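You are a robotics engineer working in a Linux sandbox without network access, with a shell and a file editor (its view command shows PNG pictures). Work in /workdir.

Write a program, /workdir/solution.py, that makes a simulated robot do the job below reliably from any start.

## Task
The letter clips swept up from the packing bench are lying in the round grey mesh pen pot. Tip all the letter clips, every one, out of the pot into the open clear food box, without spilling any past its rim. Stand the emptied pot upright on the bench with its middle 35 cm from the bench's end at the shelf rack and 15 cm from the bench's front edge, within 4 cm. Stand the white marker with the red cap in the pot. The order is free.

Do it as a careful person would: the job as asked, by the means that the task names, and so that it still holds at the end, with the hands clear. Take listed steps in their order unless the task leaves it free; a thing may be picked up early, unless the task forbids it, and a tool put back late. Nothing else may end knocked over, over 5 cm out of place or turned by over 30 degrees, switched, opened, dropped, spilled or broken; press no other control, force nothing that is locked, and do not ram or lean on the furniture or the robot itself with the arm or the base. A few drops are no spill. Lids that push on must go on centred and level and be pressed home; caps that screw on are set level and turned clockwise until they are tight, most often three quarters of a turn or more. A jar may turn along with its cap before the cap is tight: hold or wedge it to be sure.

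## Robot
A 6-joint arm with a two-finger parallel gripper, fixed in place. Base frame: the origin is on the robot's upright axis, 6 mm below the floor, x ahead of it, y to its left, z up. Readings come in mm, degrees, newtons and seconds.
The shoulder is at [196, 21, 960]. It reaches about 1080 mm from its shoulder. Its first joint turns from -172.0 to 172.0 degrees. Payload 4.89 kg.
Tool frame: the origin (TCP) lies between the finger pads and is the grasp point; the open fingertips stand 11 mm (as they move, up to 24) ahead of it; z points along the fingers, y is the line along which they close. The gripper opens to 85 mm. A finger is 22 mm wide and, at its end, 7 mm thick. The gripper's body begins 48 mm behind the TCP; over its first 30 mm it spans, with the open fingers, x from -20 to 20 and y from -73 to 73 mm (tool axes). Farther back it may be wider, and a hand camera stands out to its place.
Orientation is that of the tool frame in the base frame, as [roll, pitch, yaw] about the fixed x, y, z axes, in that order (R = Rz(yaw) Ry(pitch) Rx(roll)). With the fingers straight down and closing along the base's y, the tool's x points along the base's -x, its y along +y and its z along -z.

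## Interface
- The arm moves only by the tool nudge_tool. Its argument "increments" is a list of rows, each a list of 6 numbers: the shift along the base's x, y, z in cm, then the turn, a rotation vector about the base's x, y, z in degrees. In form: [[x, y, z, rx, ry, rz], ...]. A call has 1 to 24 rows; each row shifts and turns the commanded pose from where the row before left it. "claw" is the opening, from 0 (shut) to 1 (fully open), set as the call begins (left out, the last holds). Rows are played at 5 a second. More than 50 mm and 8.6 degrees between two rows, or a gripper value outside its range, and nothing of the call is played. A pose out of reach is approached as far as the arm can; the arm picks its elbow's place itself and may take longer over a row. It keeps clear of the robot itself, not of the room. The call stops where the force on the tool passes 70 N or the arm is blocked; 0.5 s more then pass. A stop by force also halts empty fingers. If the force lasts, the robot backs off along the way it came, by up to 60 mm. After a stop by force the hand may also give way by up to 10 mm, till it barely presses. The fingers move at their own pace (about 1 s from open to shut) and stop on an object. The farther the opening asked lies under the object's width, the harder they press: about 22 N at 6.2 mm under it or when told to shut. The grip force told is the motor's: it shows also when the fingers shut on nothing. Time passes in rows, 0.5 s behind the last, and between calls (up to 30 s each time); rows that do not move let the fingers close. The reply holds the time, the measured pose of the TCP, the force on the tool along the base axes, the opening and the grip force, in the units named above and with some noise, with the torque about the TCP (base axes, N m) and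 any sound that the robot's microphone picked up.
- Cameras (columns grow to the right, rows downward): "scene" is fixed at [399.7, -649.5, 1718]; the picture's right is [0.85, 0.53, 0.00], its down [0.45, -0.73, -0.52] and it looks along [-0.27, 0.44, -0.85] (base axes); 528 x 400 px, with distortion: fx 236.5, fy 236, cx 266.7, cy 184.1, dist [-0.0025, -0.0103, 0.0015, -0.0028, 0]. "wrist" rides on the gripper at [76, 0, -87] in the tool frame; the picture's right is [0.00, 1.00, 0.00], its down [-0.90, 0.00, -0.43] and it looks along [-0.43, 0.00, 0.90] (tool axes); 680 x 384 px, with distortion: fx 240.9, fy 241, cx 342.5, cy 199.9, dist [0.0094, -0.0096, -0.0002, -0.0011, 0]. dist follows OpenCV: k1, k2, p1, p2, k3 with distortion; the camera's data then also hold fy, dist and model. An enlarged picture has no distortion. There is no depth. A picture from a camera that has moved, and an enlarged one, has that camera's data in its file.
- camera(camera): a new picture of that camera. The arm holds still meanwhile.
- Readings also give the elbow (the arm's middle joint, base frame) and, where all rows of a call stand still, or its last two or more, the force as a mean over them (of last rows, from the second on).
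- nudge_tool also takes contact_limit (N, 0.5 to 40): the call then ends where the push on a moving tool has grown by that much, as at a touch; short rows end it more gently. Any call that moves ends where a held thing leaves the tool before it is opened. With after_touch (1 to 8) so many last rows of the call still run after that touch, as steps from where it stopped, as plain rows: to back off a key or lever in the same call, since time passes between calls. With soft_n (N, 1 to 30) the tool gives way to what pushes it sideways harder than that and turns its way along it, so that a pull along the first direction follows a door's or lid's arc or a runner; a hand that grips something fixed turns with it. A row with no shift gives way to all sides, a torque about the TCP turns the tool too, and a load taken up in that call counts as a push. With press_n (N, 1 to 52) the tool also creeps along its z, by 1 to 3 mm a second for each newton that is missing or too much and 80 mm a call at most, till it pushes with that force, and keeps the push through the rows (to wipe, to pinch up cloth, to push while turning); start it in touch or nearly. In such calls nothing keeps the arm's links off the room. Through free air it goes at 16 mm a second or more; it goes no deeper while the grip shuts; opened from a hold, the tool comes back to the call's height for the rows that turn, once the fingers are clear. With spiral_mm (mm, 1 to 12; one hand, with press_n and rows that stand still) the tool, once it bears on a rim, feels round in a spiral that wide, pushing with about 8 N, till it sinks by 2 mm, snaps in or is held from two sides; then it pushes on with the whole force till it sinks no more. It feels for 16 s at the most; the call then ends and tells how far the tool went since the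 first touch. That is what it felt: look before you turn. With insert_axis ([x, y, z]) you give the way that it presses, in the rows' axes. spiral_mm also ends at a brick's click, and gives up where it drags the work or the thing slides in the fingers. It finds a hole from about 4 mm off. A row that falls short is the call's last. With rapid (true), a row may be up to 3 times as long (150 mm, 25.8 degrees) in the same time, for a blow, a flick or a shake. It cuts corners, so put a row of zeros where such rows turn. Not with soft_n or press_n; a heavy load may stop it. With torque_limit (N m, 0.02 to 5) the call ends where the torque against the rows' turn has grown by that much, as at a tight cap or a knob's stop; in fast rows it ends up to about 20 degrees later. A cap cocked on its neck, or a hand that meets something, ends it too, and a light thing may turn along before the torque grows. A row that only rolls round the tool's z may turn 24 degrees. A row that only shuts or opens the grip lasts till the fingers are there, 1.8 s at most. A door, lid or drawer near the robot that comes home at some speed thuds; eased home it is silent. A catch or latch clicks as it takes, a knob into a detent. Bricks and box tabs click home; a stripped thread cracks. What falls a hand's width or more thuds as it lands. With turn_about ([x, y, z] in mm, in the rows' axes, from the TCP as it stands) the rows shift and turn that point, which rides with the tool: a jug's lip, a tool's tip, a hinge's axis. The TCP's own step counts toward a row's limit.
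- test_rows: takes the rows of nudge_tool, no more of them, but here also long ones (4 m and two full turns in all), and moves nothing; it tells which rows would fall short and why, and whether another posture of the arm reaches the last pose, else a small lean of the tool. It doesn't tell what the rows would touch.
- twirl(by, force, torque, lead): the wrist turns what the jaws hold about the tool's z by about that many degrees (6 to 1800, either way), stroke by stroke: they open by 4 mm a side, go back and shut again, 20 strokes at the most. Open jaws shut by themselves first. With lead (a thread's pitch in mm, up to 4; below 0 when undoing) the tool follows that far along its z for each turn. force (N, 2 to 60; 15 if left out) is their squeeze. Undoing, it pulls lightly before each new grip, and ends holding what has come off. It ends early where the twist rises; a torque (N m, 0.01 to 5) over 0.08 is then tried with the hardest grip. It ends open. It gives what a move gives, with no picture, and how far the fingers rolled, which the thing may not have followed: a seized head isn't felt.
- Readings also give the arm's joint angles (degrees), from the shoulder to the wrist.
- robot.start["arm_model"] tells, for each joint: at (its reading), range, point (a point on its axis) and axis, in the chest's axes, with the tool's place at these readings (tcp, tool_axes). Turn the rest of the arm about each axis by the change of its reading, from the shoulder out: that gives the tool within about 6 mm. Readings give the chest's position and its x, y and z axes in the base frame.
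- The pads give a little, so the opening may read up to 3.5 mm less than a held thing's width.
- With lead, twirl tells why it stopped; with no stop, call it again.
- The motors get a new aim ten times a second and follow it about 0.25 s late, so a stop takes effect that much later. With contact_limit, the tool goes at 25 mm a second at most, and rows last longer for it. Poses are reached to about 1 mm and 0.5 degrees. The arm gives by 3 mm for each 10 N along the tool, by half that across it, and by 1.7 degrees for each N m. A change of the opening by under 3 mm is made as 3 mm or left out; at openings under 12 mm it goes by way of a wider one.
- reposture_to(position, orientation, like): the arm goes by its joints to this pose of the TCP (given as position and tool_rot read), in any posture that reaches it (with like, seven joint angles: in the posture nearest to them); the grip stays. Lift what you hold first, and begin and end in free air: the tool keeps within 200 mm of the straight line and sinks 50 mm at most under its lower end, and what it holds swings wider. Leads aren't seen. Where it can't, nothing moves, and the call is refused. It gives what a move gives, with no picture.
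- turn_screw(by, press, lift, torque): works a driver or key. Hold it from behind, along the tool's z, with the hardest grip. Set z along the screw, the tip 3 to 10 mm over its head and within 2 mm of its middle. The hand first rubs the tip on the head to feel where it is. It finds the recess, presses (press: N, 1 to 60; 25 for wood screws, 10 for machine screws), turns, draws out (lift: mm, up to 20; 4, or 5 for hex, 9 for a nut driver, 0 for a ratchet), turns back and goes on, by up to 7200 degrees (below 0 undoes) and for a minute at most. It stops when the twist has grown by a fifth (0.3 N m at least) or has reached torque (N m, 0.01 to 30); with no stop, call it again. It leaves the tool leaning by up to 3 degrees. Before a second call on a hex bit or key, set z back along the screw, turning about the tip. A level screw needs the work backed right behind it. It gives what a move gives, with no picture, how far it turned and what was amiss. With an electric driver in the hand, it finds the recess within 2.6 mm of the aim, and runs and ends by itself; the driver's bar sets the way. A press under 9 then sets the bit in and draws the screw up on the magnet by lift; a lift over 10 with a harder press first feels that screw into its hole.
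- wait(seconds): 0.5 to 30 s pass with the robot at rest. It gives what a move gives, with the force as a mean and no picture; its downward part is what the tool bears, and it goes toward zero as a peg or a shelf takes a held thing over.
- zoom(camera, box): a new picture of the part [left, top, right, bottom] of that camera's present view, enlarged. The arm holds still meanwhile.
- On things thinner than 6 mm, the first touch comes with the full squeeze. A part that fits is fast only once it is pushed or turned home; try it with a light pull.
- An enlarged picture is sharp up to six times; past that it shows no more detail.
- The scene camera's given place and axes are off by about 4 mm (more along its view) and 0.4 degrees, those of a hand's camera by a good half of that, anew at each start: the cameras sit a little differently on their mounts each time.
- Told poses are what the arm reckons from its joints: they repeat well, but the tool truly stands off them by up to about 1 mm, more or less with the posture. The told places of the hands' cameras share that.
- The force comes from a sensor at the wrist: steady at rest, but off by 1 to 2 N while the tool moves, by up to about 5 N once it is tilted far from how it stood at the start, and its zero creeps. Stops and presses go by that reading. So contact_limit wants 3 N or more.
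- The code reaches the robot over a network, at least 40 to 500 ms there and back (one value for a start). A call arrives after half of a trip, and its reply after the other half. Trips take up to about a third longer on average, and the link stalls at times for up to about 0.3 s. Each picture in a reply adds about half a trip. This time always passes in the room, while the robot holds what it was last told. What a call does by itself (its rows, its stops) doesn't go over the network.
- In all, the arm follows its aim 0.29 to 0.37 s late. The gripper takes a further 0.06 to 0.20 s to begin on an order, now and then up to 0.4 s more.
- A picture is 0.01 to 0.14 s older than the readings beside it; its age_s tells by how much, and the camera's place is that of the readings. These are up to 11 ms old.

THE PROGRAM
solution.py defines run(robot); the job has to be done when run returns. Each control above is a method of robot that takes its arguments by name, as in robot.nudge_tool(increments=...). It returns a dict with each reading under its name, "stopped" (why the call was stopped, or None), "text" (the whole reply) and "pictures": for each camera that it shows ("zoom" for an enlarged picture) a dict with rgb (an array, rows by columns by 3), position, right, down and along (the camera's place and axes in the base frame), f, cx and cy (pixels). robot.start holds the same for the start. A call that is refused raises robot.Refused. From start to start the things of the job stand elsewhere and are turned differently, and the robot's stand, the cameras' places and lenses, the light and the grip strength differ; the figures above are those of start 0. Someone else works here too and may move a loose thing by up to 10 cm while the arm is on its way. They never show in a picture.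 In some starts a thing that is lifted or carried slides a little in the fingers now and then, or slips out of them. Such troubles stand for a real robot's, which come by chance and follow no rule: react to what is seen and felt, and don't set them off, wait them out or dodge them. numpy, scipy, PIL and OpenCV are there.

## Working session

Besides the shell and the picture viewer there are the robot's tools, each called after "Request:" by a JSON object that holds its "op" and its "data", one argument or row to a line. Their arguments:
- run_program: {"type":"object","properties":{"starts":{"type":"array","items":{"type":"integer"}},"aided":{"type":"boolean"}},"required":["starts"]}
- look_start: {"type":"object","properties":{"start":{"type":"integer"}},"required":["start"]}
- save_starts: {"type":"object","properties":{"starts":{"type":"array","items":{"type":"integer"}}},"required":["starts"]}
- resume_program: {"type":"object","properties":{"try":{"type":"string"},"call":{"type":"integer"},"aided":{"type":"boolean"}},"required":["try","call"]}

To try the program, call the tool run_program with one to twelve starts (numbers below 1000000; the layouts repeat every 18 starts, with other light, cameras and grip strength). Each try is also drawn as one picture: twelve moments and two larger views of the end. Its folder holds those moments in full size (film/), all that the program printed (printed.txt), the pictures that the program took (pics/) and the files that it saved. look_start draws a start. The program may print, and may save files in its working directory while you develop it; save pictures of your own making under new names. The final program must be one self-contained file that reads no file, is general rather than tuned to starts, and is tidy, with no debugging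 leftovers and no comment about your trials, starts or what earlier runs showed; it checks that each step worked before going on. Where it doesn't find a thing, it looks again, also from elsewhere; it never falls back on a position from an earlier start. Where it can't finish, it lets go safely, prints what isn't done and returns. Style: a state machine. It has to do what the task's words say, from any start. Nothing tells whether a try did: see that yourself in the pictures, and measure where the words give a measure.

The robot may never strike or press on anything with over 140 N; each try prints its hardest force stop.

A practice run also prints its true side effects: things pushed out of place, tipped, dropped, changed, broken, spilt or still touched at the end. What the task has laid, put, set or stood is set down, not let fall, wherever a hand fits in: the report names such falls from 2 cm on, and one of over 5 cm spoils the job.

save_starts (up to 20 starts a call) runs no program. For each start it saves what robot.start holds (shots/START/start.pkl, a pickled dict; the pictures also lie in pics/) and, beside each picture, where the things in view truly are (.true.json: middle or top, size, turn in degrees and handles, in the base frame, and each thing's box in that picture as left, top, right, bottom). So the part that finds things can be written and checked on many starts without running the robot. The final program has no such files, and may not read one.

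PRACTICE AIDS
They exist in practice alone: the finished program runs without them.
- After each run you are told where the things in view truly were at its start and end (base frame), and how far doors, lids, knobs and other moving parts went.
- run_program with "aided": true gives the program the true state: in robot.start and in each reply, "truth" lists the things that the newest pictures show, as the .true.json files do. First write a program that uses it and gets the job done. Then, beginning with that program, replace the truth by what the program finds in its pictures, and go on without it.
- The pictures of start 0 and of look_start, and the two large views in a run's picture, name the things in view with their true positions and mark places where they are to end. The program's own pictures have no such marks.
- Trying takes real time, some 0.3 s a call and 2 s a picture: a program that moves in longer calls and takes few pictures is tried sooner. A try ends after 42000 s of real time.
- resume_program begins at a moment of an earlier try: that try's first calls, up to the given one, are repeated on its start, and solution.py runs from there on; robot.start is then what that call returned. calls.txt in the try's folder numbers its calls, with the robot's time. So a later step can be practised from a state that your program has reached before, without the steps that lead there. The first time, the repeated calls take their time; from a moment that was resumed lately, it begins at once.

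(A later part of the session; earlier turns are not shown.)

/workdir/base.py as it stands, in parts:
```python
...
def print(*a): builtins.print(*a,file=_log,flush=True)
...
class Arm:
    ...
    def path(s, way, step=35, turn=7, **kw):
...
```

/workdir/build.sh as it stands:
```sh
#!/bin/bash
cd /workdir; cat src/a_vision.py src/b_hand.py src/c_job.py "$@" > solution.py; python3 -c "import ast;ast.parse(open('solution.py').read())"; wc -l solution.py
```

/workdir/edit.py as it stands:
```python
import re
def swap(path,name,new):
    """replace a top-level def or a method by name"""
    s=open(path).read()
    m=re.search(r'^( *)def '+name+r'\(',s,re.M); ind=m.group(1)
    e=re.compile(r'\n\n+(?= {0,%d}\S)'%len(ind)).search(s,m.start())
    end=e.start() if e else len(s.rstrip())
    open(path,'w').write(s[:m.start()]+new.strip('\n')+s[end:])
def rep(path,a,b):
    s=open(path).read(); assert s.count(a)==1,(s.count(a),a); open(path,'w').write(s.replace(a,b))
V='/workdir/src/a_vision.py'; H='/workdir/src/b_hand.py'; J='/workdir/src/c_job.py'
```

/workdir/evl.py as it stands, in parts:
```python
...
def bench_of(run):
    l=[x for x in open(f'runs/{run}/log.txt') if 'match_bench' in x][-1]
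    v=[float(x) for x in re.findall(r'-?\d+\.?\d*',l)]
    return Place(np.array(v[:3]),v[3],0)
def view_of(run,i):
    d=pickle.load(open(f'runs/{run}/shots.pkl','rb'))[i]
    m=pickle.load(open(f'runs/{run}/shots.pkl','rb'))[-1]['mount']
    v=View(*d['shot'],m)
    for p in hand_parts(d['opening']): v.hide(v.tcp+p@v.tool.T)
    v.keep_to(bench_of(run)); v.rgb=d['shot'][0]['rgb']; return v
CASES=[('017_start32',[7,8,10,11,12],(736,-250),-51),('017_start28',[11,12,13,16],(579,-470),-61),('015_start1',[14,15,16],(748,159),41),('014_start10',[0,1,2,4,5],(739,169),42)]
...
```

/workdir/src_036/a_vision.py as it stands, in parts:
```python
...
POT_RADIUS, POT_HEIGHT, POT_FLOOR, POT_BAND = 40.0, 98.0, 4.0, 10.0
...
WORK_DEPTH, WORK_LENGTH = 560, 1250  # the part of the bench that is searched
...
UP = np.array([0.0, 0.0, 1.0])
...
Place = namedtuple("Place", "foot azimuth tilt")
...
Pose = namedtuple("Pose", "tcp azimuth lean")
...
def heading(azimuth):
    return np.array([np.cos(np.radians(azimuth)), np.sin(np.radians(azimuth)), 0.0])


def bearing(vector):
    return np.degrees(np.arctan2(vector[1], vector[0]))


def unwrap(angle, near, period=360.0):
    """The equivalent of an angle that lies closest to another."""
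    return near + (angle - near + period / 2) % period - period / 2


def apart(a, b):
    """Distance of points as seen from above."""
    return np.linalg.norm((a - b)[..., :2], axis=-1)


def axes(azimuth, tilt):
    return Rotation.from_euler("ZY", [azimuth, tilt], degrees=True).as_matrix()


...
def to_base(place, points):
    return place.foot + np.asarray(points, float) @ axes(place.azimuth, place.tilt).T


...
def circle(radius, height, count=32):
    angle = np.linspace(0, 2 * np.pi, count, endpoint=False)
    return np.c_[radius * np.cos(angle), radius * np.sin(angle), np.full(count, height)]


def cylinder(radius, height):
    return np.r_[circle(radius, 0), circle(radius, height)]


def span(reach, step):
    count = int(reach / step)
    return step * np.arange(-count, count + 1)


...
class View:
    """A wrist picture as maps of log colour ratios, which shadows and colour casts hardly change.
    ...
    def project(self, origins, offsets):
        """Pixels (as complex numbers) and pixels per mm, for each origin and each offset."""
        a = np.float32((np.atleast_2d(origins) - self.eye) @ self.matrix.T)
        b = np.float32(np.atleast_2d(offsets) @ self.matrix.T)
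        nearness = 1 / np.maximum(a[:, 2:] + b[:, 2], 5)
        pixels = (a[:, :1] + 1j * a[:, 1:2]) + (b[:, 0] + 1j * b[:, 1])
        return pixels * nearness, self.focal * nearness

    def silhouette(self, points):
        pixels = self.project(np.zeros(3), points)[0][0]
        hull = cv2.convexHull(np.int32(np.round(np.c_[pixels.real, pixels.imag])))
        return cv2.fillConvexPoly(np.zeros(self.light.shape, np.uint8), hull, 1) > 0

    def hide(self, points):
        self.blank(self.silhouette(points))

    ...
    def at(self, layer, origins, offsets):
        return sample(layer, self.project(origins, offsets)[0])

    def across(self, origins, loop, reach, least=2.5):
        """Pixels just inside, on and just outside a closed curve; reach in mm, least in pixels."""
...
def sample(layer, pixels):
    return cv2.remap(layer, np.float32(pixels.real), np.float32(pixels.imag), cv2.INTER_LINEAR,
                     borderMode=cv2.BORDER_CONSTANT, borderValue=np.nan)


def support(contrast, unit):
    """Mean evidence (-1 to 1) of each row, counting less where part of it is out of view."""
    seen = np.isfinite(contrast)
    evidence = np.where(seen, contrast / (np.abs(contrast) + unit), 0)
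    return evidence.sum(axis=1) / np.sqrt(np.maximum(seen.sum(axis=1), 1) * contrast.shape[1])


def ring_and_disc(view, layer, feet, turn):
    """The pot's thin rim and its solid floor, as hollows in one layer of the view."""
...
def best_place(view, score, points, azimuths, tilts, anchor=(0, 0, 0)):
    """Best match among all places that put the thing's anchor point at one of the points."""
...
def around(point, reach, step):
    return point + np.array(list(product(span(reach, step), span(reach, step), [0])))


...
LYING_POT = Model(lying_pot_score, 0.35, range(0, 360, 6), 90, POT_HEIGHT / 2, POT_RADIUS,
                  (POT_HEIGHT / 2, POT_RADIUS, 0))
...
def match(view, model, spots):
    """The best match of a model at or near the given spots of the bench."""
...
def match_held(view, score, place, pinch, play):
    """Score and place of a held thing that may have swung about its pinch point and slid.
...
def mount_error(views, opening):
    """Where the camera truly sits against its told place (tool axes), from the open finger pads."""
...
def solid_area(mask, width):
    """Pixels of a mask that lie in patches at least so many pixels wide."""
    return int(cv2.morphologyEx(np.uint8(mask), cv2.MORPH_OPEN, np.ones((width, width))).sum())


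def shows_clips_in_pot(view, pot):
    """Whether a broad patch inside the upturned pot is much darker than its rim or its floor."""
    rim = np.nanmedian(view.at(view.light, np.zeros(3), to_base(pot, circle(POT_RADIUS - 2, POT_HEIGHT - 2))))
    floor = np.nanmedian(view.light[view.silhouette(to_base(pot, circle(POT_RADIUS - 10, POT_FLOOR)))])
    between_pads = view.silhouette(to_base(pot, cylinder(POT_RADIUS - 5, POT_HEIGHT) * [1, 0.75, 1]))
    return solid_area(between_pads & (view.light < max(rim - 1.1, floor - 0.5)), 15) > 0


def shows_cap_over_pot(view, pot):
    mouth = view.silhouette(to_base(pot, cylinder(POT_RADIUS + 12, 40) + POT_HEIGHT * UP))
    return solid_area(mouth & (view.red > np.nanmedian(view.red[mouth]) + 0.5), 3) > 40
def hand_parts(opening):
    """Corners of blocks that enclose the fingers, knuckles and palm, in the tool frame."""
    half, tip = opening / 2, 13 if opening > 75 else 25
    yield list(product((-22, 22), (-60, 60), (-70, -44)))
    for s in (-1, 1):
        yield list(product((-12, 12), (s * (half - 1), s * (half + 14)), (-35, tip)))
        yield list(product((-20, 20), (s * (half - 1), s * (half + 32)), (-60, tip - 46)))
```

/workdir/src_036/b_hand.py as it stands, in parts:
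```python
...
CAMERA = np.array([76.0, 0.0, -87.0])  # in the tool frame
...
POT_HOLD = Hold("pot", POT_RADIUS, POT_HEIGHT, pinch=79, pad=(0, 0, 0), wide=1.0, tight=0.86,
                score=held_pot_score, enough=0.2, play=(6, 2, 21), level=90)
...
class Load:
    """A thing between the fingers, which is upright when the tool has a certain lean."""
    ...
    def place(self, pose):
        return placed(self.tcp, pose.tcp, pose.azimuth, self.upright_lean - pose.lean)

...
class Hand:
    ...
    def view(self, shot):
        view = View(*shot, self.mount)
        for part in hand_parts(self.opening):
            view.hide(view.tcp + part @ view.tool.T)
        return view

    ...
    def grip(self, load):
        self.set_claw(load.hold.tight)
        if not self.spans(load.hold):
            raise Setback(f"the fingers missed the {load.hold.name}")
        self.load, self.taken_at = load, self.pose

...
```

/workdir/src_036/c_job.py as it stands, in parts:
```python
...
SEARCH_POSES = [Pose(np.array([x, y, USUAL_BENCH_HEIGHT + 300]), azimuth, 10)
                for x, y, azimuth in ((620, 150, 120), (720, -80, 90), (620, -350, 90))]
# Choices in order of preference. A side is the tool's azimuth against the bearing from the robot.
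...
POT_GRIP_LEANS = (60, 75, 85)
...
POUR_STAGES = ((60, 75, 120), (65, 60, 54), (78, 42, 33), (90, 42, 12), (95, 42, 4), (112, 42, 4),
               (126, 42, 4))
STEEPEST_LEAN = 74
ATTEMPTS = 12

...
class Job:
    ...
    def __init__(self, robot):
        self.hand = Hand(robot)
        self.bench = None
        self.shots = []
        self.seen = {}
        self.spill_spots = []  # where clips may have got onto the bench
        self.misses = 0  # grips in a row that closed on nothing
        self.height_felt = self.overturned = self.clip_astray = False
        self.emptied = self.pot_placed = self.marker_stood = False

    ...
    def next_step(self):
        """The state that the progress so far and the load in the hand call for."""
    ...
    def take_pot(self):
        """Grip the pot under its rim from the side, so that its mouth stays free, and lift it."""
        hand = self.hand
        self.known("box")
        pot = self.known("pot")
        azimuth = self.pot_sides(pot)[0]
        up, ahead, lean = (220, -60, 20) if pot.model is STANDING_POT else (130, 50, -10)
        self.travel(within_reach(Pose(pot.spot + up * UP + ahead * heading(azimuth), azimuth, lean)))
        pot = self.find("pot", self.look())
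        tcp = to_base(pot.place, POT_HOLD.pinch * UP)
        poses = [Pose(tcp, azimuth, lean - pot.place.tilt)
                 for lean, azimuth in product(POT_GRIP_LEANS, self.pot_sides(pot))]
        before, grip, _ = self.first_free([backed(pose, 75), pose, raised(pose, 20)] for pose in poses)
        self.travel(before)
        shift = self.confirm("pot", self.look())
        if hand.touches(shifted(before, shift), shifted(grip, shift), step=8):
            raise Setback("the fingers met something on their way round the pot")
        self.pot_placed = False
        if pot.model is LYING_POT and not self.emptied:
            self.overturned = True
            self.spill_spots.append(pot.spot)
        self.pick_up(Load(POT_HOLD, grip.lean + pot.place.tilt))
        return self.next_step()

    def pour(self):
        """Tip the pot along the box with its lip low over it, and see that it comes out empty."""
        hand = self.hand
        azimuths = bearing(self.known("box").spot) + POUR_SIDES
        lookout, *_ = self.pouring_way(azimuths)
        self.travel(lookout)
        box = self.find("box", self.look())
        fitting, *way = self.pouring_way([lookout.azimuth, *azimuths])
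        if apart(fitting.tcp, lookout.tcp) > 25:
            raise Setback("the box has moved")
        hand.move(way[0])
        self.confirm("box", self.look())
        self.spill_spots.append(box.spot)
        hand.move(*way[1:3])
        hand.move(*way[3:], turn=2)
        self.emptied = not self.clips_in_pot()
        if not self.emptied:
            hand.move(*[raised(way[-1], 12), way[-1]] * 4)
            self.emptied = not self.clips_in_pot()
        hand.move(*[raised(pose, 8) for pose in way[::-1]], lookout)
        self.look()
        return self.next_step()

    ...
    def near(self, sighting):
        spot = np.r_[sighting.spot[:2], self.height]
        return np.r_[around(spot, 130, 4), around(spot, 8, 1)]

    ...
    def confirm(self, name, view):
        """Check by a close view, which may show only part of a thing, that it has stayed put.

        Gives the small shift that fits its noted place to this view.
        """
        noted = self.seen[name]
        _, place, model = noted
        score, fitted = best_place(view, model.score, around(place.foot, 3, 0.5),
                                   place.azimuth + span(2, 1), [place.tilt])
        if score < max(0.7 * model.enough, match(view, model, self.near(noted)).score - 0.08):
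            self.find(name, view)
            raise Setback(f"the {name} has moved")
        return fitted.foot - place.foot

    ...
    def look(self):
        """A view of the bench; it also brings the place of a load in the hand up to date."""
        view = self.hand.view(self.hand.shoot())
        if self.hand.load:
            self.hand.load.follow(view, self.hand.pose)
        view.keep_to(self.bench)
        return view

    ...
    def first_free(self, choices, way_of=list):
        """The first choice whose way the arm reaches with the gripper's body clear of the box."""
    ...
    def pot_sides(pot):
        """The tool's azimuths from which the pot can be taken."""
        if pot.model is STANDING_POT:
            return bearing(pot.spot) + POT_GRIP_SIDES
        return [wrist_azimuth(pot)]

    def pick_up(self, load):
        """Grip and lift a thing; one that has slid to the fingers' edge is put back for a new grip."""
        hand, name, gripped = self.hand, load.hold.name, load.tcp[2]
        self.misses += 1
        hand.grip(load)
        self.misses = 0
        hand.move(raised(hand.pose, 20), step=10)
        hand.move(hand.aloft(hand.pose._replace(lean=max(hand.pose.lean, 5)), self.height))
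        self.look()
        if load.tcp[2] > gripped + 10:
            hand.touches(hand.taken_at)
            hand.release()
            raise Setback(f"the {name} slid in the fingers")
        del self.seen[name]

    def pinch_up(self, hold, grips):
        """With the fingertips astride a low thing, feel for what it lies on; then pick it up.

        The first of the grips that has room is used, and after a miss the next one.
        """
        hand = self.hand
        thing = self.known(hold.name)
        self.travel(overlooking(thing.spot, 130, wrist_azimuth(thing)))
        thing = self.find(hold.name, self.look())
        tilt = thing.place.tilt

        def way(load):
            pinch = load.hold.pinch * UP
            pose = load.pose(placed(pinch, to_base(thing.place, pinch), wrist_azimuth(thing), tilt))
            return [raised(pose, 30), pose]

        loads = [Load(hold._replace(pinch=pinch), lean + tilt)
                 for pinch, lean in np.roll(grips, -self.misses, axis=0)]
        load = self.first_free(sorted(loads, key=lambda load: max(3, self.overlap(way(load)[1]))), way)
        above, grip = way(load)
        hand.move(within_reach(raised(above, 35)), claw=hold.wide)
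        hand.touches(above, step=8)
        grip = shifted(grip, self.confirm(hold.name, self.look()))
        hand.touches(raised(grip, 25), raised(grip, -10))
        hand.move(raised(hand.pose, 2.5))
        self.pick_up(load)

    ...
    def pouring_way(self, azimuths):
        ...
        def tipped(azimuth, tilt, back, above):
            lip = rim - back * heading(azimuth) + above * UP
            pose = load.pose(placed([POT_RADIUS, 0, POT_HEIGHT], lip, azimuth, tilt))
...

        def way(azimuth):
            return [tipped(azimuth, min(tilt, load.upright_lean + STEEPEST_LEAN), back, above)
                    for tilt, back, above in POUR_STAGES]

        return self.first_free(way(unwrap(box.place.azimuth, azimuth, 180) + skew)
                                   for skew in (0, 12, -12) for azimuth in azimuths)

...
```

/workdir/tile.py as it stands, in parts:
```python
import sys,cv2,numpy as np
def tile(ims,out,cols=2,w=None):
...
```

View /workdir/pics/t.png

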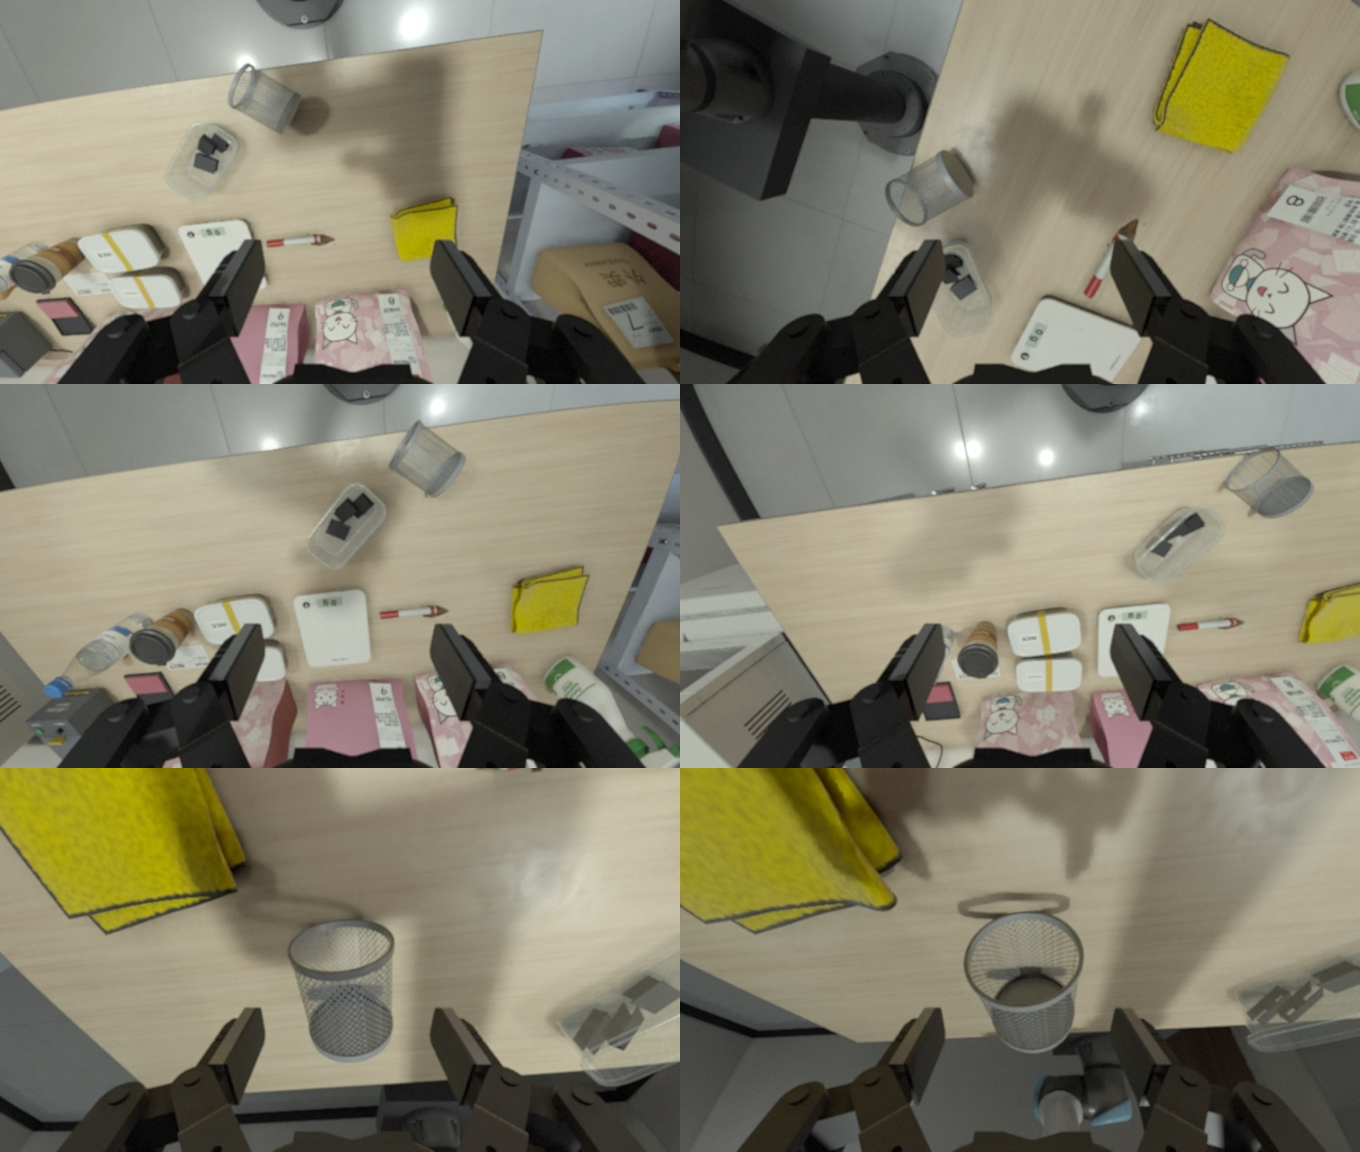

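```bash
cd /workdir && cat > t1.py <<'EOF'
from evl import *
import glob,os
def parts(view,pl):
    feet=pl.foot[None]; turn=axes(pl.azimuth,90); layer=view.woody
    rim = circle(POT_RADIUS - 0.7, POT_HEIGHT - 2.5) @ turn.T
    inner, on, outer = (sample(layer, p) for p in view.across(feet, rim, 4))
    a,b = support(np.minimum(inner, outer) - on, 0.04) , support(outer - on, 0.04)
    floor = circle(POT_RADIUS + 0.5, POT_FLOOR - 1) @ turn.T
    inner, _, outer = (sample(layer, p) for p in view.across(feet, floor, 3, 2))
    c=support(outer - inner, 0.04)
    side = np.cross(turn[:, 2], feet - view.eye)
    side /= np.linalg.norm(side, axis=1, keepdims=True)
    line = np.outer(np.linspace(POT_BAND / 2, POT_HEIGHT - POT_BAND / 2, 8), turn[:, 2])
    signs = [0.12 - np.abs(view.at(view.yellow, feet, line) + 0.18)]
    for outward in (side, -side):
        inner, outer = (view.at(view.yellow, feet + (POT_RADIUS + off) * outward, line) for off in (-5, 5))
        signs.append(np.minimum(outer - inner, 0.12 - np.abs(outer)))
    return np.r_[a,b,c,[support(s,0.04)[0] for s in signs]].round(2), view.at(view.yellow, feet, line).round(2), outer.round(2)
run='037_start81'; b=bench_of(run)
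for idx,xy,az in (([11,12,13,14,15,16,17,18],(510,60),239),([20,21,22,23,24],(667,233.6),5)):
  for i in idx:
    v=view_of(run,i); mid=np.r_[xy,b.foot[2]+40]
    s,pl=best_place(v,lying_pot_score,around(mid,4,1),az+span(6,2),[90],49*UP)
    print(i,'%.2f'%s,to_base(pl,49*UP).round(),pl.azimuth,*parts(v,pl))
EOF
python3 t1.py; grep -l "lying_pot 0.[4-9]" runs/*/log.txt | tr '\n' ' '
```

```text
11 0.28 [510.  62. 947.] 239 [ 0.32  0.37 -0.19  0.52  0.53  0.5 ] [[-0.02 -0.19 -0.15 -0.16 -0.14 -0.12 -0.18 -0.1 ]] [[ 0.02  0.03  0.04  0.02 -0.02   nan   nan   nan]]
12 0.25 [510.  62. 947.] 239 [0.39 0.43 0.13 0.53 0.44 0.11] [[ 0.04 -0.21 -0.17 -0.17 -0.16 -0.17 -0.17 -0.12]] [[-0.08 -0.07 -0.06 -0.05   nan   nan   nan   nan]]
13 0.35 [513.  61. 947.] 237 [-0.17  0.58  0.49  0.66  0.54  0.44] [[-0.2  -0.22 -0.13 -0.13 -0.13 -0.12 -0.14 -0.19]] [[-0.04 -0.02 -0.01 -0.02 -0.01 -0.02   nan   nan]]
14 0.22 [512.  64. 947.] 237 [0.14 0.36 0.01 0.42 0.33 0.34] [[-0.18 -0.08 -0.09 -0.09 -0.07 -0.09 -0.1    nan]] [[0.02 0.03  nan  nan  nan  nan  nan  nan]]
15 0.00 [506.  56. 947.] 233 [0. 0. 0. 0. 0. 0.] [[nan nan nan nan nan nan nan nan]] [[nan nan nan nan nan nan nan nan]]
16 0.54 [510.  62. 947.] 241 [0.47 0.53 0.75 0.45 0.52 0.6 ] [[-0.18 -0.18 -0.2  -0.18 -0.1  -0.17 -0.04 -0.04]] [[0.02 0.01 0.02 0.01 0.02 0.02 0.    nan]]
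17 0.61 [511.  60. 947.] 239 [0.66 0.75 0.76 0.41 0.57 0.6 ] [[-0.18 -0.18 -0.19 -0.22 -0.11 -0.18 -0.02 -0.03]] [[0.01 0.03 0.02 0.02 0.02 0.03 0.02  nan]]
18 0.52 [510.  59. 947.] 239 [0.51 0.73 0.8  0.46 0.22 0.26] [[-0.21 -0.14 -0.14 -0.15 -0.16 -0.18 -0.04 -0.05]] [[ 0.01 -0.    0.01  0.02 -0.01 -0.02  0.01  0.02]]
20 0.46 [666. 234. 947.] 5 [0.44 0.69 0.32 0.43 0.62 0.5 ] [[-0.03 -0.18 -0.12 -0.1  -0.11 -0.11 -0.15 -0.07]] [[ 0.01 -0.01 -0.    0.    0.   -0.   -0.01 -0.01]]
21 0.62 [668. 234. 947.] 5 [0.71 0.79 0.51 0.55 0.6  0.52] [[-0.19 -0.19 -0.2  -0.24 -0.18 -0.17 -0.06 -0.06]] [[-0.01 -0.01 -0.01  0.01 -0.01 -0.02 -0.02 -0.03]]
22 0.25 [669. 234. 947.] 7 [ 0.5   0.61  0.36 -0.19  0.46  0.07] [[-0.22 -0.03  0.01  0.02 -0.   -0.09 -0.05 -0.06]] [[-0.01 -0.   -0.01 -0.02 -0.05  0.    0.01  0.  ]]
23 0.46 [665. 234. 947.] 5 [0.28 0.35 0.7  0.5  0.67 0.66] [[-0.09 -0.11 -0.14 -0.16 -0.17 -0.24 -0.07 -0.07]] [[-0.01 -0.01 -0.02 -0.02 -0.01 -0.   -0.02 -0.01]]
24 0.29 [669. 234. 947.] 7 [ 0.45  0.59  0.39 -0.06  0.42  0.05] [[-0.22 -0.08  0.03  0.01 -0.03 -0.09 -0.05 -0.06]] [[-0.   -0.01 -0.   -0.03 -0.04  0.    0.01 -0.  ]]
runs/014_start10/log.txt runs/015_start1/log.txt runs/021_start32/log.txt runs/022_start32/log.txt runs/023_start28/log.txt runs/024_start28/log.txt runs/033_start73/log.txt runs/037_start76/log.txt runs/037_start81/log.txt runs/038_start76/log.txt 
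```

```bash
cd /workdir && nproc && cat > t2.py <<'EOF'
from evl import *
from multiprocessing import Pool
cv2.setNumThreads(1)
def mk(kind):
  def score(view, feet, turn):
    side = np.cross(turn[:, 2], feet - view.eye)
    d = np.linalg.norm(side, axis=1, keepdims=True); side/=d
    flank = POT_RADIUS / np.sqrt(np.maximum(1 - (POT_RADIUS / d) ** 2, 0.25)) if kind else POT_RADIUS
    line = np.outer(np.linspace(POT_BAND / 2, POT_HEIGHT - POT_BAND / 2, 8), turn[:, 2])
    signs = [0.12 - np.abs(view.at(view.yellow, feet, line) + 0.18)] if kind<2 else []
    if kind==3: signs = [0.18 - np.abs(view.at(view.yellow, feet, line) + 0.12)]
    for outward in (side, -side):
        inner, outer = (view.at(view.yellow, feet + (flank + off) * outward, line) for off in (-5 if kind<2 else -4, 5 if kind<2 else 4))
        signs.append(np.minimum(outer - inner, 0.12 - np.abs(outer)))
        if kind==2: signs.append(0.13-np.abs(inner+0.16))
    mesh = np.min([support(sign, 0.04) for sign in signs], axis=0)
    return 0.65 * ring_and_disc(view, view.woody, feet, turn) + 0.35 * mesh
  return score
C=CASES+[('037_start81',[11,12,13,14,16,17,18],(510,60),239),('037_start81',[20,21,22,23,24],(667,233.6),5),('038_start76',[0,1,4,5],(626.5,-521),291)]
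def f(a):
    run,i,xy,az=a; b=bench_of(run); v=view_of(run,i); mid=np.r_[xy,b.foot[2]+40]
    spots=to_base(b, list(product(range(10, WORK_DEPTH, 5), range(-WORK_LENGTH, -30, 5), [0])))
    spots=spots[(apart(spots,mid)>45)&(apart(spots,v.eye)<700)]
    out=[]
    for k in range(4):
        sc=mk(k)
        s,pl=best_place(v,sc,around(mid,4,1),az+span(8,2),[90],49*UP)
        n=match(v,LYING_POT._replace(score=sc),spots)
        out.append('%.2f/%.2f'%(s,n.score))
    return f'{run} {i} '+'  '.join(out)
with Pool() as p:
    for r in p.map(f,[(run,i,xy,az) for run,idx,xy,az in C for i in idx]): print(r)
EOF
OMP_NUM_THREADS=1 OPENBLAS_NUM_THREADS=1 timeout 560 python3 t2.py
```

```text
2
017_start32 7 0.43/0.24  0.43/0.24  0.37/0.22  0.43/0.23
017_start32 8 0.57/0.25  0.57/0.25  0.49/0.20  0.55/0.30
017_start32 10 0.45/0.17  0.45/0.17  0.41/0.17  0.47/0.23
017_start32 11 0.30/0.22  0.30/0.22  0.10/0.21  0.27/0.21
017_start32 12 0.35/0.25  0.35/0.24  0.24/0.23  0.33/0.25
017_start28 11 0.31/0.23  0.31/0.21  0.20/0.19  0.28/0.19
017_start28 12 0.30/0.19  0.30/0.19  0.22/0.17  0.28/0.23
017_start28 13 0.57/0.16  0.57/0.16  0.47/0.14  0.54/0.21
017_start28 16 0.15/0.15  0.15/0.15  0.15/0.17  0.15/0.21
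015_start1 14 0.43/0.12  0.43/0.12  0.41/0.13  0.42/0.18
015_start1 15 0.54/0.13  0.54/0.13  0.54/0.10  0.55/0.19
015_start1 16 0.44/0.36  0.44/0.35  0.47/0.34  0.47/0.35
014_start10 0 0.57/0.24  0.57/0.24  0.56/0.20  0.62/0.29
014_start10 1 0.63/0.29  0.63/0.29  0.56/0.26  0.66/0.27
014_start10 2 0.50/0.28  0.50/0.28  0.42/0.25  0.53/0.30
014_start10 4 0.58/0.15  0.58/0.15  0.57/0.15  0.57/0.26
014_start10 5 0.47/0.37  0.47/0.35  0.54/0.34  0.54/0.34
037_start81 11 0.28/0.19  0.28/0.19  0.21/0.23  0.26/0.24
037_start81 12 0.25/0.21  0.25/0.21  0.24/0.21  0.24/0.21
037_start81 13 0.35/0.33  0.35/0.33  0.30/0.21  0.34/0.25
037_start81 14 0.22/0.22  0.22/0.19  0.06/0.18  0.19/0.18
037_start81 16 0.54/0.28  0.54/0.28  0.42/0.27  0.53/0.32
037_start81 17 0.61/0.29  0.61/0.29  0.52/0.28  0.65/0.35
037_start81 18 0.52/0.41  0.60/0.41  0.53/0.39  0.60/0.41
037_start81 20 0.46/0.20  0.46/0.20  0.34/0.23  0.48/0.29
037_start81 21 0.62/0.31  0.61/0.30  0.53/0.25  0.60/0.32
037_start81 22 0.25/0.41  0.25/0.43  0.32/0.41  0.38/0.41
037_start81 23 0.46/0.21  0.46/0.22  0.45/0.21  0.51/0.21
037_start81 24 0.29/0.40  0.29/0.40  0.32/0.39  0.38/0.40
038_start76 0 0.40/0.27  0.40/0.27  0.33/0.23  0.40/0.27
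038_start76 1 0.57/0.19  0.57/0.19  0.52/0.14  0.60/0.28
038_start76 4 0.49/0.26  0.48/0.25  0.38/0.21  0.47/0.24
038_start76 5 0.51/0.33  0.51/0.34  0.45/0.22  0.52/0.32
```

```bash
cd /workdir && cat > ld.py <<'EOF'
import glob,json,os,warnings,pickle,numpy as np,cv2
warnings.simplefilter('ignore')
exec(open('src/a_vision.py').read()); exec(open('src/b_hand.py').read())
from tile import tile
CT=np.array([[0,1,0],[-0.9036,0,-0.4284],[-0.4284,0,0.9036]])
def load(f,img=True):
    p=json.load(open(f[:-4]+'.json'))
    if img: p['rgb']=cv2.imread(f)[...,::-1].copy()
    p['position']=np.array(p['position'])
    B=np.array([p['right'],p['down'],p['along']]); tool=B.T@CT
    tcp=p['position']-tool@CAMERA
    az=bearing(tool[:,1])+90; lean=np.degrees(np.arctan2(tool[:,2]@heading(az),-tool[2,2]))
    return p,tcp,tool,Pose(tcp,az,lean)
def pics(run): return sorted(glob.glob(run+'/pics/*_wrist.png'))
def mount_of(run):
    c=run+'/mount.npy'
    if not os.path.exists(c): np.save(c,mount_error([View(*load(f)[:3],np.zeros(3)) for f in pics(run)[1:5]],85.2))
    return np.load(c)
def view(f,opening):
    p,tcp,tool,pose=load(f); v=View(p,tcp,tool,mount_of(os.path.dirname(os.path.dirname(f))))
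    for part in hand_parts(opening): v.hide(v.tcp+part@v.tool.T)
    v.rgb=p['rgb']; v.pose=pose; return v
EOF
cat > t3.py <<'EOF'
from ld import *
D=[]
for run in sorted(glob.glob('runs/03[0-26-7]_*')+glob.glob('runs/02[5-9]_*')):
    fs=pics(run)
    if len(fs)<12: continue
    for k,f in enumerate(fs):
        pose=load(f,False)[3]
        if pose.lean<-50 and pose.tcp[2]<1050 and abs(load(fs[k-1],False)[3].azimuth-pose.azimuth)<3:
            for name,g in (('before',fs[k-1]),('up',f),('after',fs[k+1])):
                v=view(g,77.5); L=Load(POT_HOLD,min(126+pose.lean,60)); 
                for _ in range(2):
                    s,pl=match_held(v,held_pot_score,L.place(v.pose),79*UP,POT_HOLD.play)
                    L.tcp=(v.pose.tcp-pl.foot)@axes(pl.azimuth,pl.tilt); L.upright_lean=v.pose.lean+pl.tilt
                D.append((name,g,s,tuple(pl)))
            print(run[5:],os.path.basename(f)[:3],'%.0f'%pose.lean,' '.join('%.2f/%.0f'%(d[2],d[3][2]) for d in D[-3:]),end=' | ')
pickle.dump(D,open('inhand.pkl','wb'))
EOF
timeout 570 python3 t3.py
```

```text
025_start38 062 -66 0.24/65 0.16/128 0.30/58 | 026_start39 043 -66 0.24/65 0.11/134 0.26/60 | 026_start40 042 -65 0.19/67 0.13/127 0.26/60 | 026_start41 042 -65 0.27/63 0.14/127 0.30/60 | 026_start42 043 -67 0.28/65 0.12/123 0.26/59 | 026_start43 042 -69 0.26/66 0.11/127 0.32/54 | 026_start44 042 -67 0.30/65 0.20/130 0.35/58 | 026_start45 043 -68 0.27/67 0.16/130 0.31/57 | 026_start46 042 -67 0.30/66 0.18/130 0.34/56 | 026_start47 043 -74 0.34/64 0.08/112 0.26/39 | 026_start48 042 -68 0.32/62 0.16/128 0.37/58 | 026_start49 042 -68 0.31/65 0.18/130 0.32/58 | 026_start50 043 -65 0.34/62 0.16/125 0.38/55 | 027_start45 113 -68 0.29/65 0.15/128 0.31/57 | 029_start43 114 -66 0.26/65 0.12/128 0.32/60 | 030_start101 045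 -68 0.28/65 0.09/124 0.27/60 | 031_start51 044 -67 0.30/66 0.14/130 0.34/60 | 031_start52 045 -67 0.24/64 0.11/136 0.35/60 | 031_start53 044 -74 0.30/64 0.15/112 0.26/37 | 031_start55 043 -68 0.25/66 0.14/127 0.26/59 | 031_start56 044 -68 0.23/64 0.15/127 0.29/56 | 031_start57 045 -71 0.32/65 0.10/129 0.31/54 | 031_start58 044 -74 0.25/63 0.14/128 0.30/52 | 031_start59 045 -70 0.24/62 0.15/111 0.31/41 | 031_start60 084 -68 0.29/64 0.11/128 0.27/59 | 031_start61 045 -65 0.28/66 0.12/129 0.36/63 | 031_start62 044 -67 0.29/64 0.17/125 0.34/51 | 032_start63 044 -70 0.27/66 0.13/129 0.30/54 | 032_start64 043 -68 0.33/66 0.19/130 0.35/57 | 032_start65 046 -71 0.30/65 0.12/130 0.28/51 | 032_start66 044 -65 0.32/63 0.19/128 0.37/61 | 032_start67 044 -68 0.26/68 0.15/130 0.28/59 | 032_start68 044 -65 0.33/64 0.20/125 0.37/59 | 032_start69 044 -69 0.32/67 0.15/129 0.34/56 | 032_start70 044 -67 0.27/65 0.12/136 0.35/62 | 032_start71 044 -69 0.33/63 0.18/128 0.36/56 | 032_start72 045 -74 0.27/65 0.16/130 0.32/53 | 032_start73 043 -67 0.27/65 0.11/128 0.26/58 | 032_start74 043 -65 0.27/65 0.19/126 0.32/57 | 036_start75 045 -67 0.28/67 0.13/131 0.29/60 | 036_start77 044 -67 0.28/65 0.18/128 0.34/60 | 036_start78 045 -66 0.24/64 0.10/123 0.24/59 | 036_start79 103 -74 0.33/62 0.07/112 0.34/39 | 036_start80 043 -66 0.32/64 0.21/128 0.35/60 | 036_start81 062 -73 0.27/65 0.14/128 0.31/56 | 036_start81 128 -70 0.26/63 0.14/128 0.28/55 | 036_start82 043 -66 0.32/66 0.19/131 0.35/59 | 036_start83 045 -66 0.28/64 0.10/122 0.27/61 | 036_start84 044 -66 0.31/65 0.15/129 0.37/60 | 036_start85 044 -66 0.25/64 0.14/130 0.29/59 | 036_start86 044 -66 0.33/65 0.18/128 0.37/58 | 037_start76 063 -69 0.26/65 0.16/128 0.30/58 | 037_start79 044 -68 0.26/64 0.14/126 0.34/59 | 037_start81 044 -68 0.25/66 0.15/130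 0.28/57 | 
```

```bash
cd /workdir && cat > t4.py <<'EOF'
from ld import *
import sys
D=pickle.load(open('inhand.pkl','rb'))
rows=[]
for k in range(0,len(D),3):
    col=[]
    for name,g,s,pl in D[k:k+3]:
        v=view(g,77.5); pl=Place(*pl)
        c=v.project(to_base(pl,4*UP),np.zeros(3))[0][0,0]
        a=cv2.getRectSubPix(np.nan_to_num(v.light,nan=2.0),(130,130),(float(c.real),float(c.imag)))
        a=np.uint8(np.clip((a-2.3)*100,0,255)); 
        if name=='before': cv2.putText(a,g.split('start')[1].split('/')[0],(0,14),0,0.5,255,1)
        col.append(a)
    rows.append(np.vstack(col))
tile(rows[21:54],'pics/t.png',11)
EOF
python3 t4.py
```

```text
(no output)
```

View /workdir/pics/t.png

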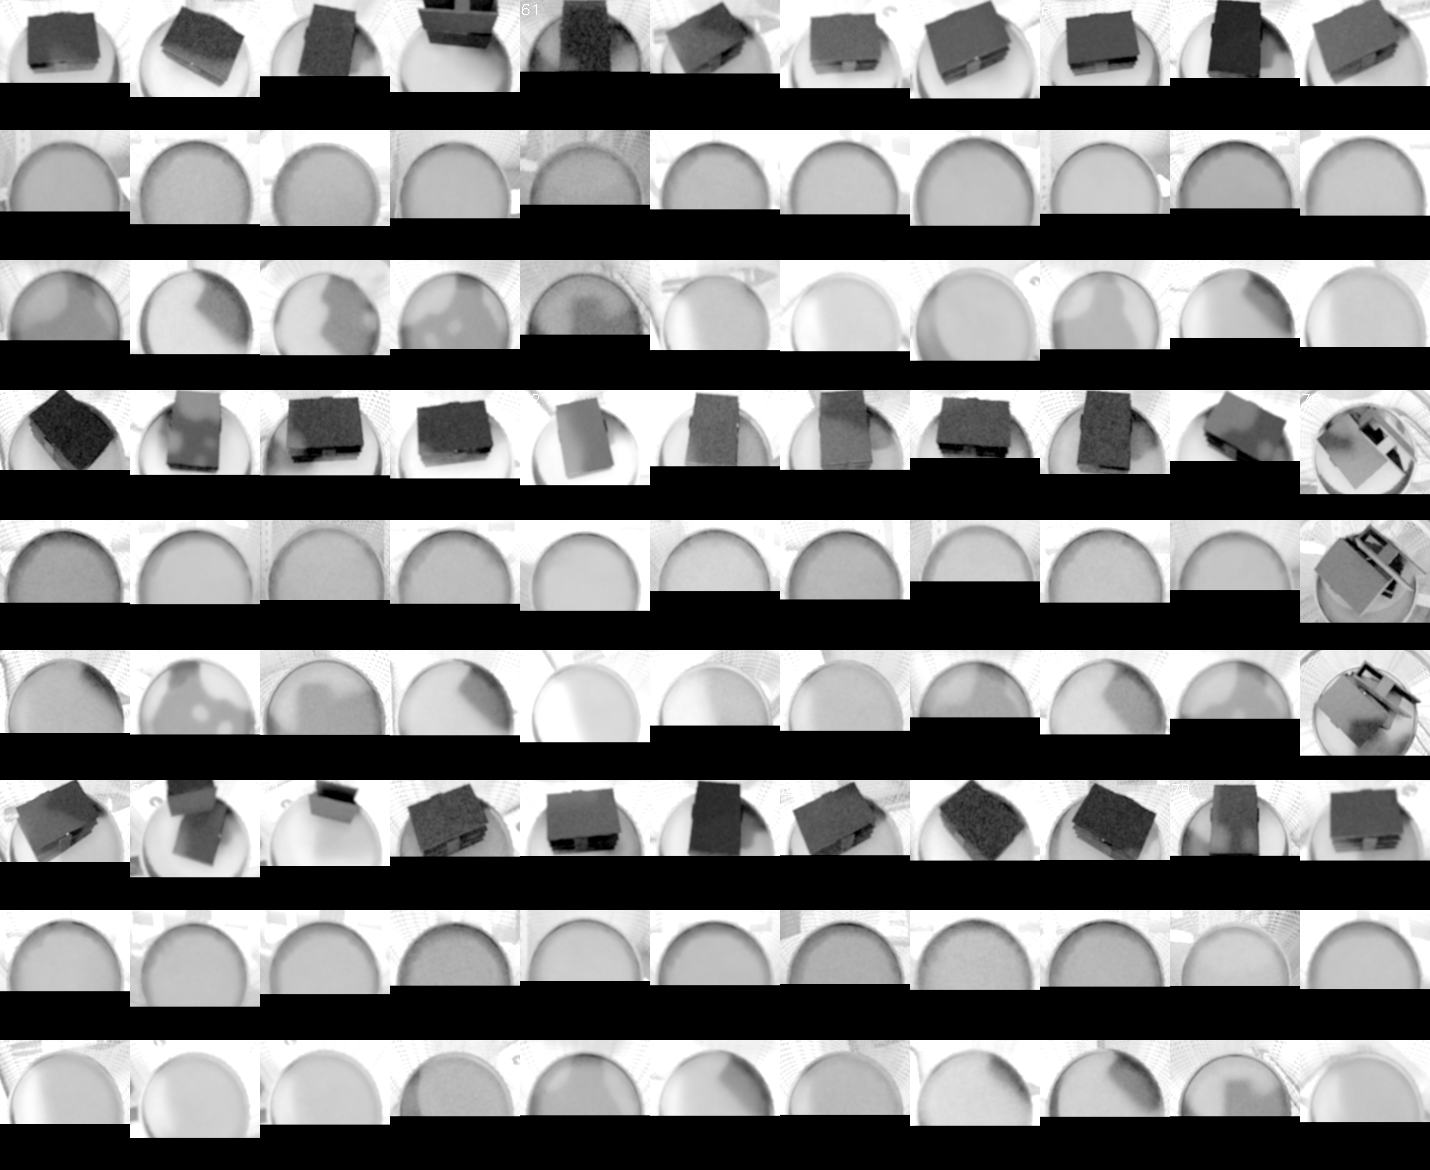

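```bash
cd /workdir && cat > t5.py <<'EOF'
from ld import *
D=pickle.load(open('inhand.pkl','rb'))
R=[]
for k in range(0,len(D),3):
    (_,g0,s0,p0),(_,g1,s1,p1),_=D[k:k+3]
    pose0=load(g0,False)[3]; pl=Place(*p0); L=Load(POT_HOLD,60)
    L.tcp=(pose0.tcp-pl.foot)@axes(pl.azimuth,pl.tilt); L.upright_lean=pose0.lean+pl.tilt
    out=[]
    for v in (view(g1,77.5),view(g0,77.5)):
        pot=L.place(v.pose)
        fl=v.light[v.silhouette(to_base(pot,circle(POT_RADIUS-15,POT_FLOOR)))]
        lo,hi=np.nanpercentile(fl,[4,90])
        floor=np.nanpercentile(v.light[v.silhouette(to_base(pot,circle(POT_RADIUS-10,POT_FLOOR)))],[50,85])
        bp=v.silhouette(to_base(pot, cylinder(POT_RADIUS - 5, POT_HEIGHT) * [1, 0.75, 1]))
        l=np.where(bp&np.isfinite(v.light),v.light,9).astype(np.float32)
        dark=cv2.dilate(l,np.ones((15,15))).min(); dark9=cv2.dilate(l,np.ones((7,7))).min()
        out+=[hi-lo,floor[0]-dark,floor[1]-dark,floor[1]-dark9,shows_clips_in_pot(v,pot)]
    R.append(out)
    if out[0]>0.25 or out[2]>0.25 or out[5]<0.5: print(g1,np.round(out,2))
R=np.array(R,float); print(np.percentile(R,[0,10,50,90,97],axis=0).round(2))
EOF
python3 t5.py
```

```text
runs/027_start45/pics/113_wrist.png [0.04 0.09 0.11 0.48 0.   0.46 0.06 0.43 0.47 0.  ]
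runs/036_start79/pics/103_wrist.png [1.34 0.05 0.37 1.4  1.   2.16 0.41 1.01 2.18 0.  ]
[[ 0.03  0.03  0.05  0.36  0.    0.46 -0.04  0.06  0.47  0.  ]
 [ 0.04  0.05  0.07  0.39  0.    0.96 -0.01  0.71  0.95  0.  ]
 [ 0.06  0.07  0.1   0.48  0.    1.43  0.07  1.18  1.36  1.  ]
 [ 0.11  0.13  0.15  0.58  0.    2.03  0.47  1.56  1.9   1.  ]
 [ 0.14  0.14  0.19  0.62  0.    2.17  0.84  1.68  2.14  1.  ]]
```

```bash
cd /workdir && python3 tile.py 3 520 $(for n in 021 025 034 038 045 048 055 058 065; do echo runs/036_start81/pics/${n}_wrist.png; done)
```

```text
(no output)
```

View /workdir/pics/t.png

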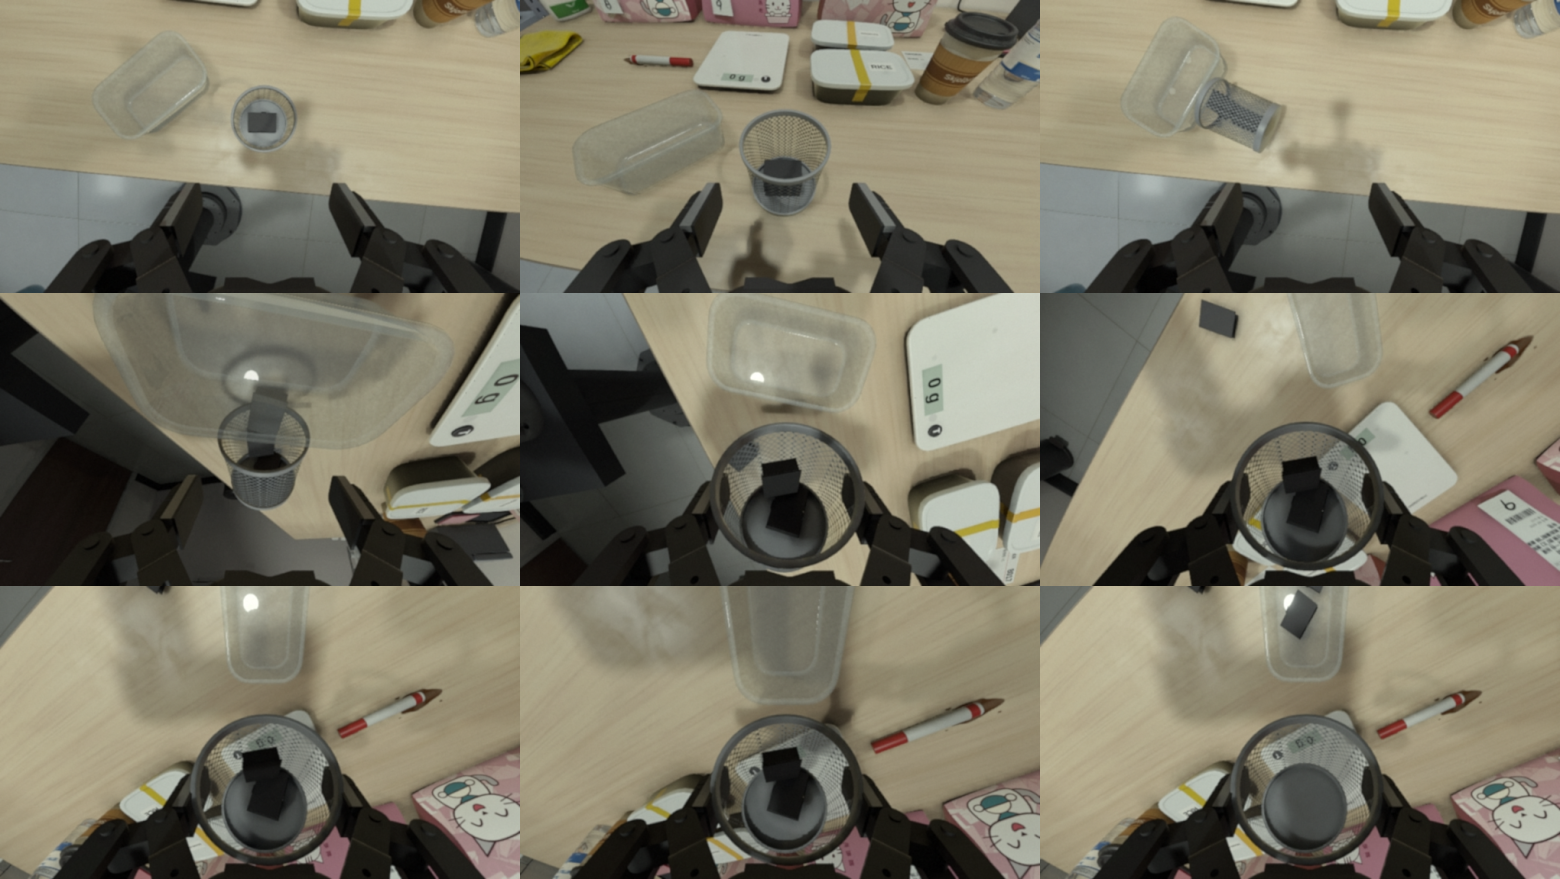

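```bash
cd /workdir && cat > e.py <<'EOF'
from edit import *
swap(V,'shows_clips_in_pot','''
def shows_clips_in_pot(view, pot):
    """Whether the upturned pot's floor looks uneven, or a broad patch in the pot is darker than it."""
    rim = np.nanmedian(view.at(view.light, np.zeros(3), to_base(pot, circle(POT_RADIUS - 2, POT_HEIGHT - 2))))
    floor = view.silhouette(to_base(pot, circle(POT_RADIUS - 15, POT_FLOOR)))
    dark, bright = np.nanpercentile(view.light[floor], [4, 90])
    between_pads = view.silhouette(to_base(pot, cylinder(POT_RADIUS - 5, POT_HEIGHT) * [1, 0.75, 1]))
    patches = between_pads & (view.light < max(rim - 1.1, bright - 0.35))
    return dark < bright - 0.35 or solid_area(patches, 15) > 0
''')
rep(V,"signs = [0.12 - np.abs(view.at(view.yellow, feet, line) + 0.18)]","signs = [0.14 - np.abs(view.at(view.yellow, feet, line) + 0.16)]")
rep(J,'''for x, y, azimuth in ((620, 150, 120), (720, -80, 90), (620, -350, 90))]''',
'''for x, y, azimuth in ((620, 150, 120), (720, -80, 90), (620, -350, 90),
                                      (480, -230, 180), (480, 60, 180))]''')
rep(J,'''STEEPEST_LEAN = 74
''','''STEEPEST_LEAN, CARRYING_LEAN = 74, 5
''')
rep(J,"hand.pose._replace(lean=max(hand.pose.lean, 5))","hand.pose._replace(lean=max(hand.pose.lean, CARRYING_LEAN))")
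rep(J,'''            return [tipped(azimuth, min(tilt, load.upright_lean + STEEPEST_LEAN), back, above)
                    for tilt, back, above in POUR_STAGES]

        return self.first_free(way(unwrap(box.place.azimuth, azimuth, 180) + skew)
                                   for skew in (0, 12, -12) for azimuth in azimuths)''',
'''            limits = load.upright_lean - CARRYING_LEAN, load.upright_lean + STEEPEST_LEAN
            return [tipped(azimuth, np.clip(tilt, *limits), back, above) for tilt, back, above in POUR_STAGES]

        return self.first_free(way(unwrap(box.place.azimuth, azimuth, 180) + skew)
                               for skew in (0, 12, -12) for azimuth in azimuths)''')
rep(J,'''        """Tip the pot along the box with its lip low over it, and see that it comes out empty."""''',
'''        """Tip the pot along the box with its lip low over it, and see that it comes out empty.

        One that keeps clips despite a shake is set down all the same, to be tipped from a new grip.
        """''')
rep(J,'''for pose in way[::-1]], lookout)
        self.look()
        return self.next_step()''','''for pose in way[::-1]], lookout)
        self.look()
        return self.place_pot''')
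rep(J,"self.misses = 0  # grips in a row that closed on nothing","self.misses = 0  # grips in a row that came to nothing")
rep(J,'''for lean, azimuth in product(POT_GRIP_LEANS, self.pot_sides(pot))]''','''for lean, azimuth in self.in_turn(list(product(POT_GRIP_LEANS, self.pot_sides(pot))))]''')
rep(J,'''        self.misses += 1
        hand.grip(load)''','''        hand.grip(load)''')
rep(J,'''        loads = [Load(hold._replace(pinch=pinch), lean + tilt)
                 for pinch, lean in np.roll(grips, -self.misses, axis=0)]''','''        loads = [Load(hold._replace(pinch=pinch), lean + tilt) for pinch, lean in self.in_turn(grips)]''')
rep(J,'''        """With the fingertips astride a low thing, feel for what it lies on; then pick it up.

        The first of the grips that has room is used, and after a miss the next one.
        """''','''        """Feel for what a low thing lies on, and pick it up by the first of the grips that has room."""''')
rep(J,'''    def pick_up(self, load):''','''    def in_turn(self, grips):
        """The grips in the order for a new attempt: each miss in a row moves the first to the end."""
        self.misses += 1
        return np.roll(grips, 1 - self.misses, axis=0)

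    def pick_up(self, load):''')
rep(J,'''        if score < max(0.7 * model.enough, match(view, model, self.near(noted)).score - 0.08):''',
'''        rival = match(view, model._replace(azimuths=place.azimuth + span(60, 6)) if place.tilt else model,
                      self.near(noted))
        if score < max(0.7 * model.enough, rival.score - 0.08):''')
EOF
python3 e.py && ./build.sh src/dev_tail.py && awk 'length>110' src/[abc]_*.py
```

```text
1113 solution.py
```

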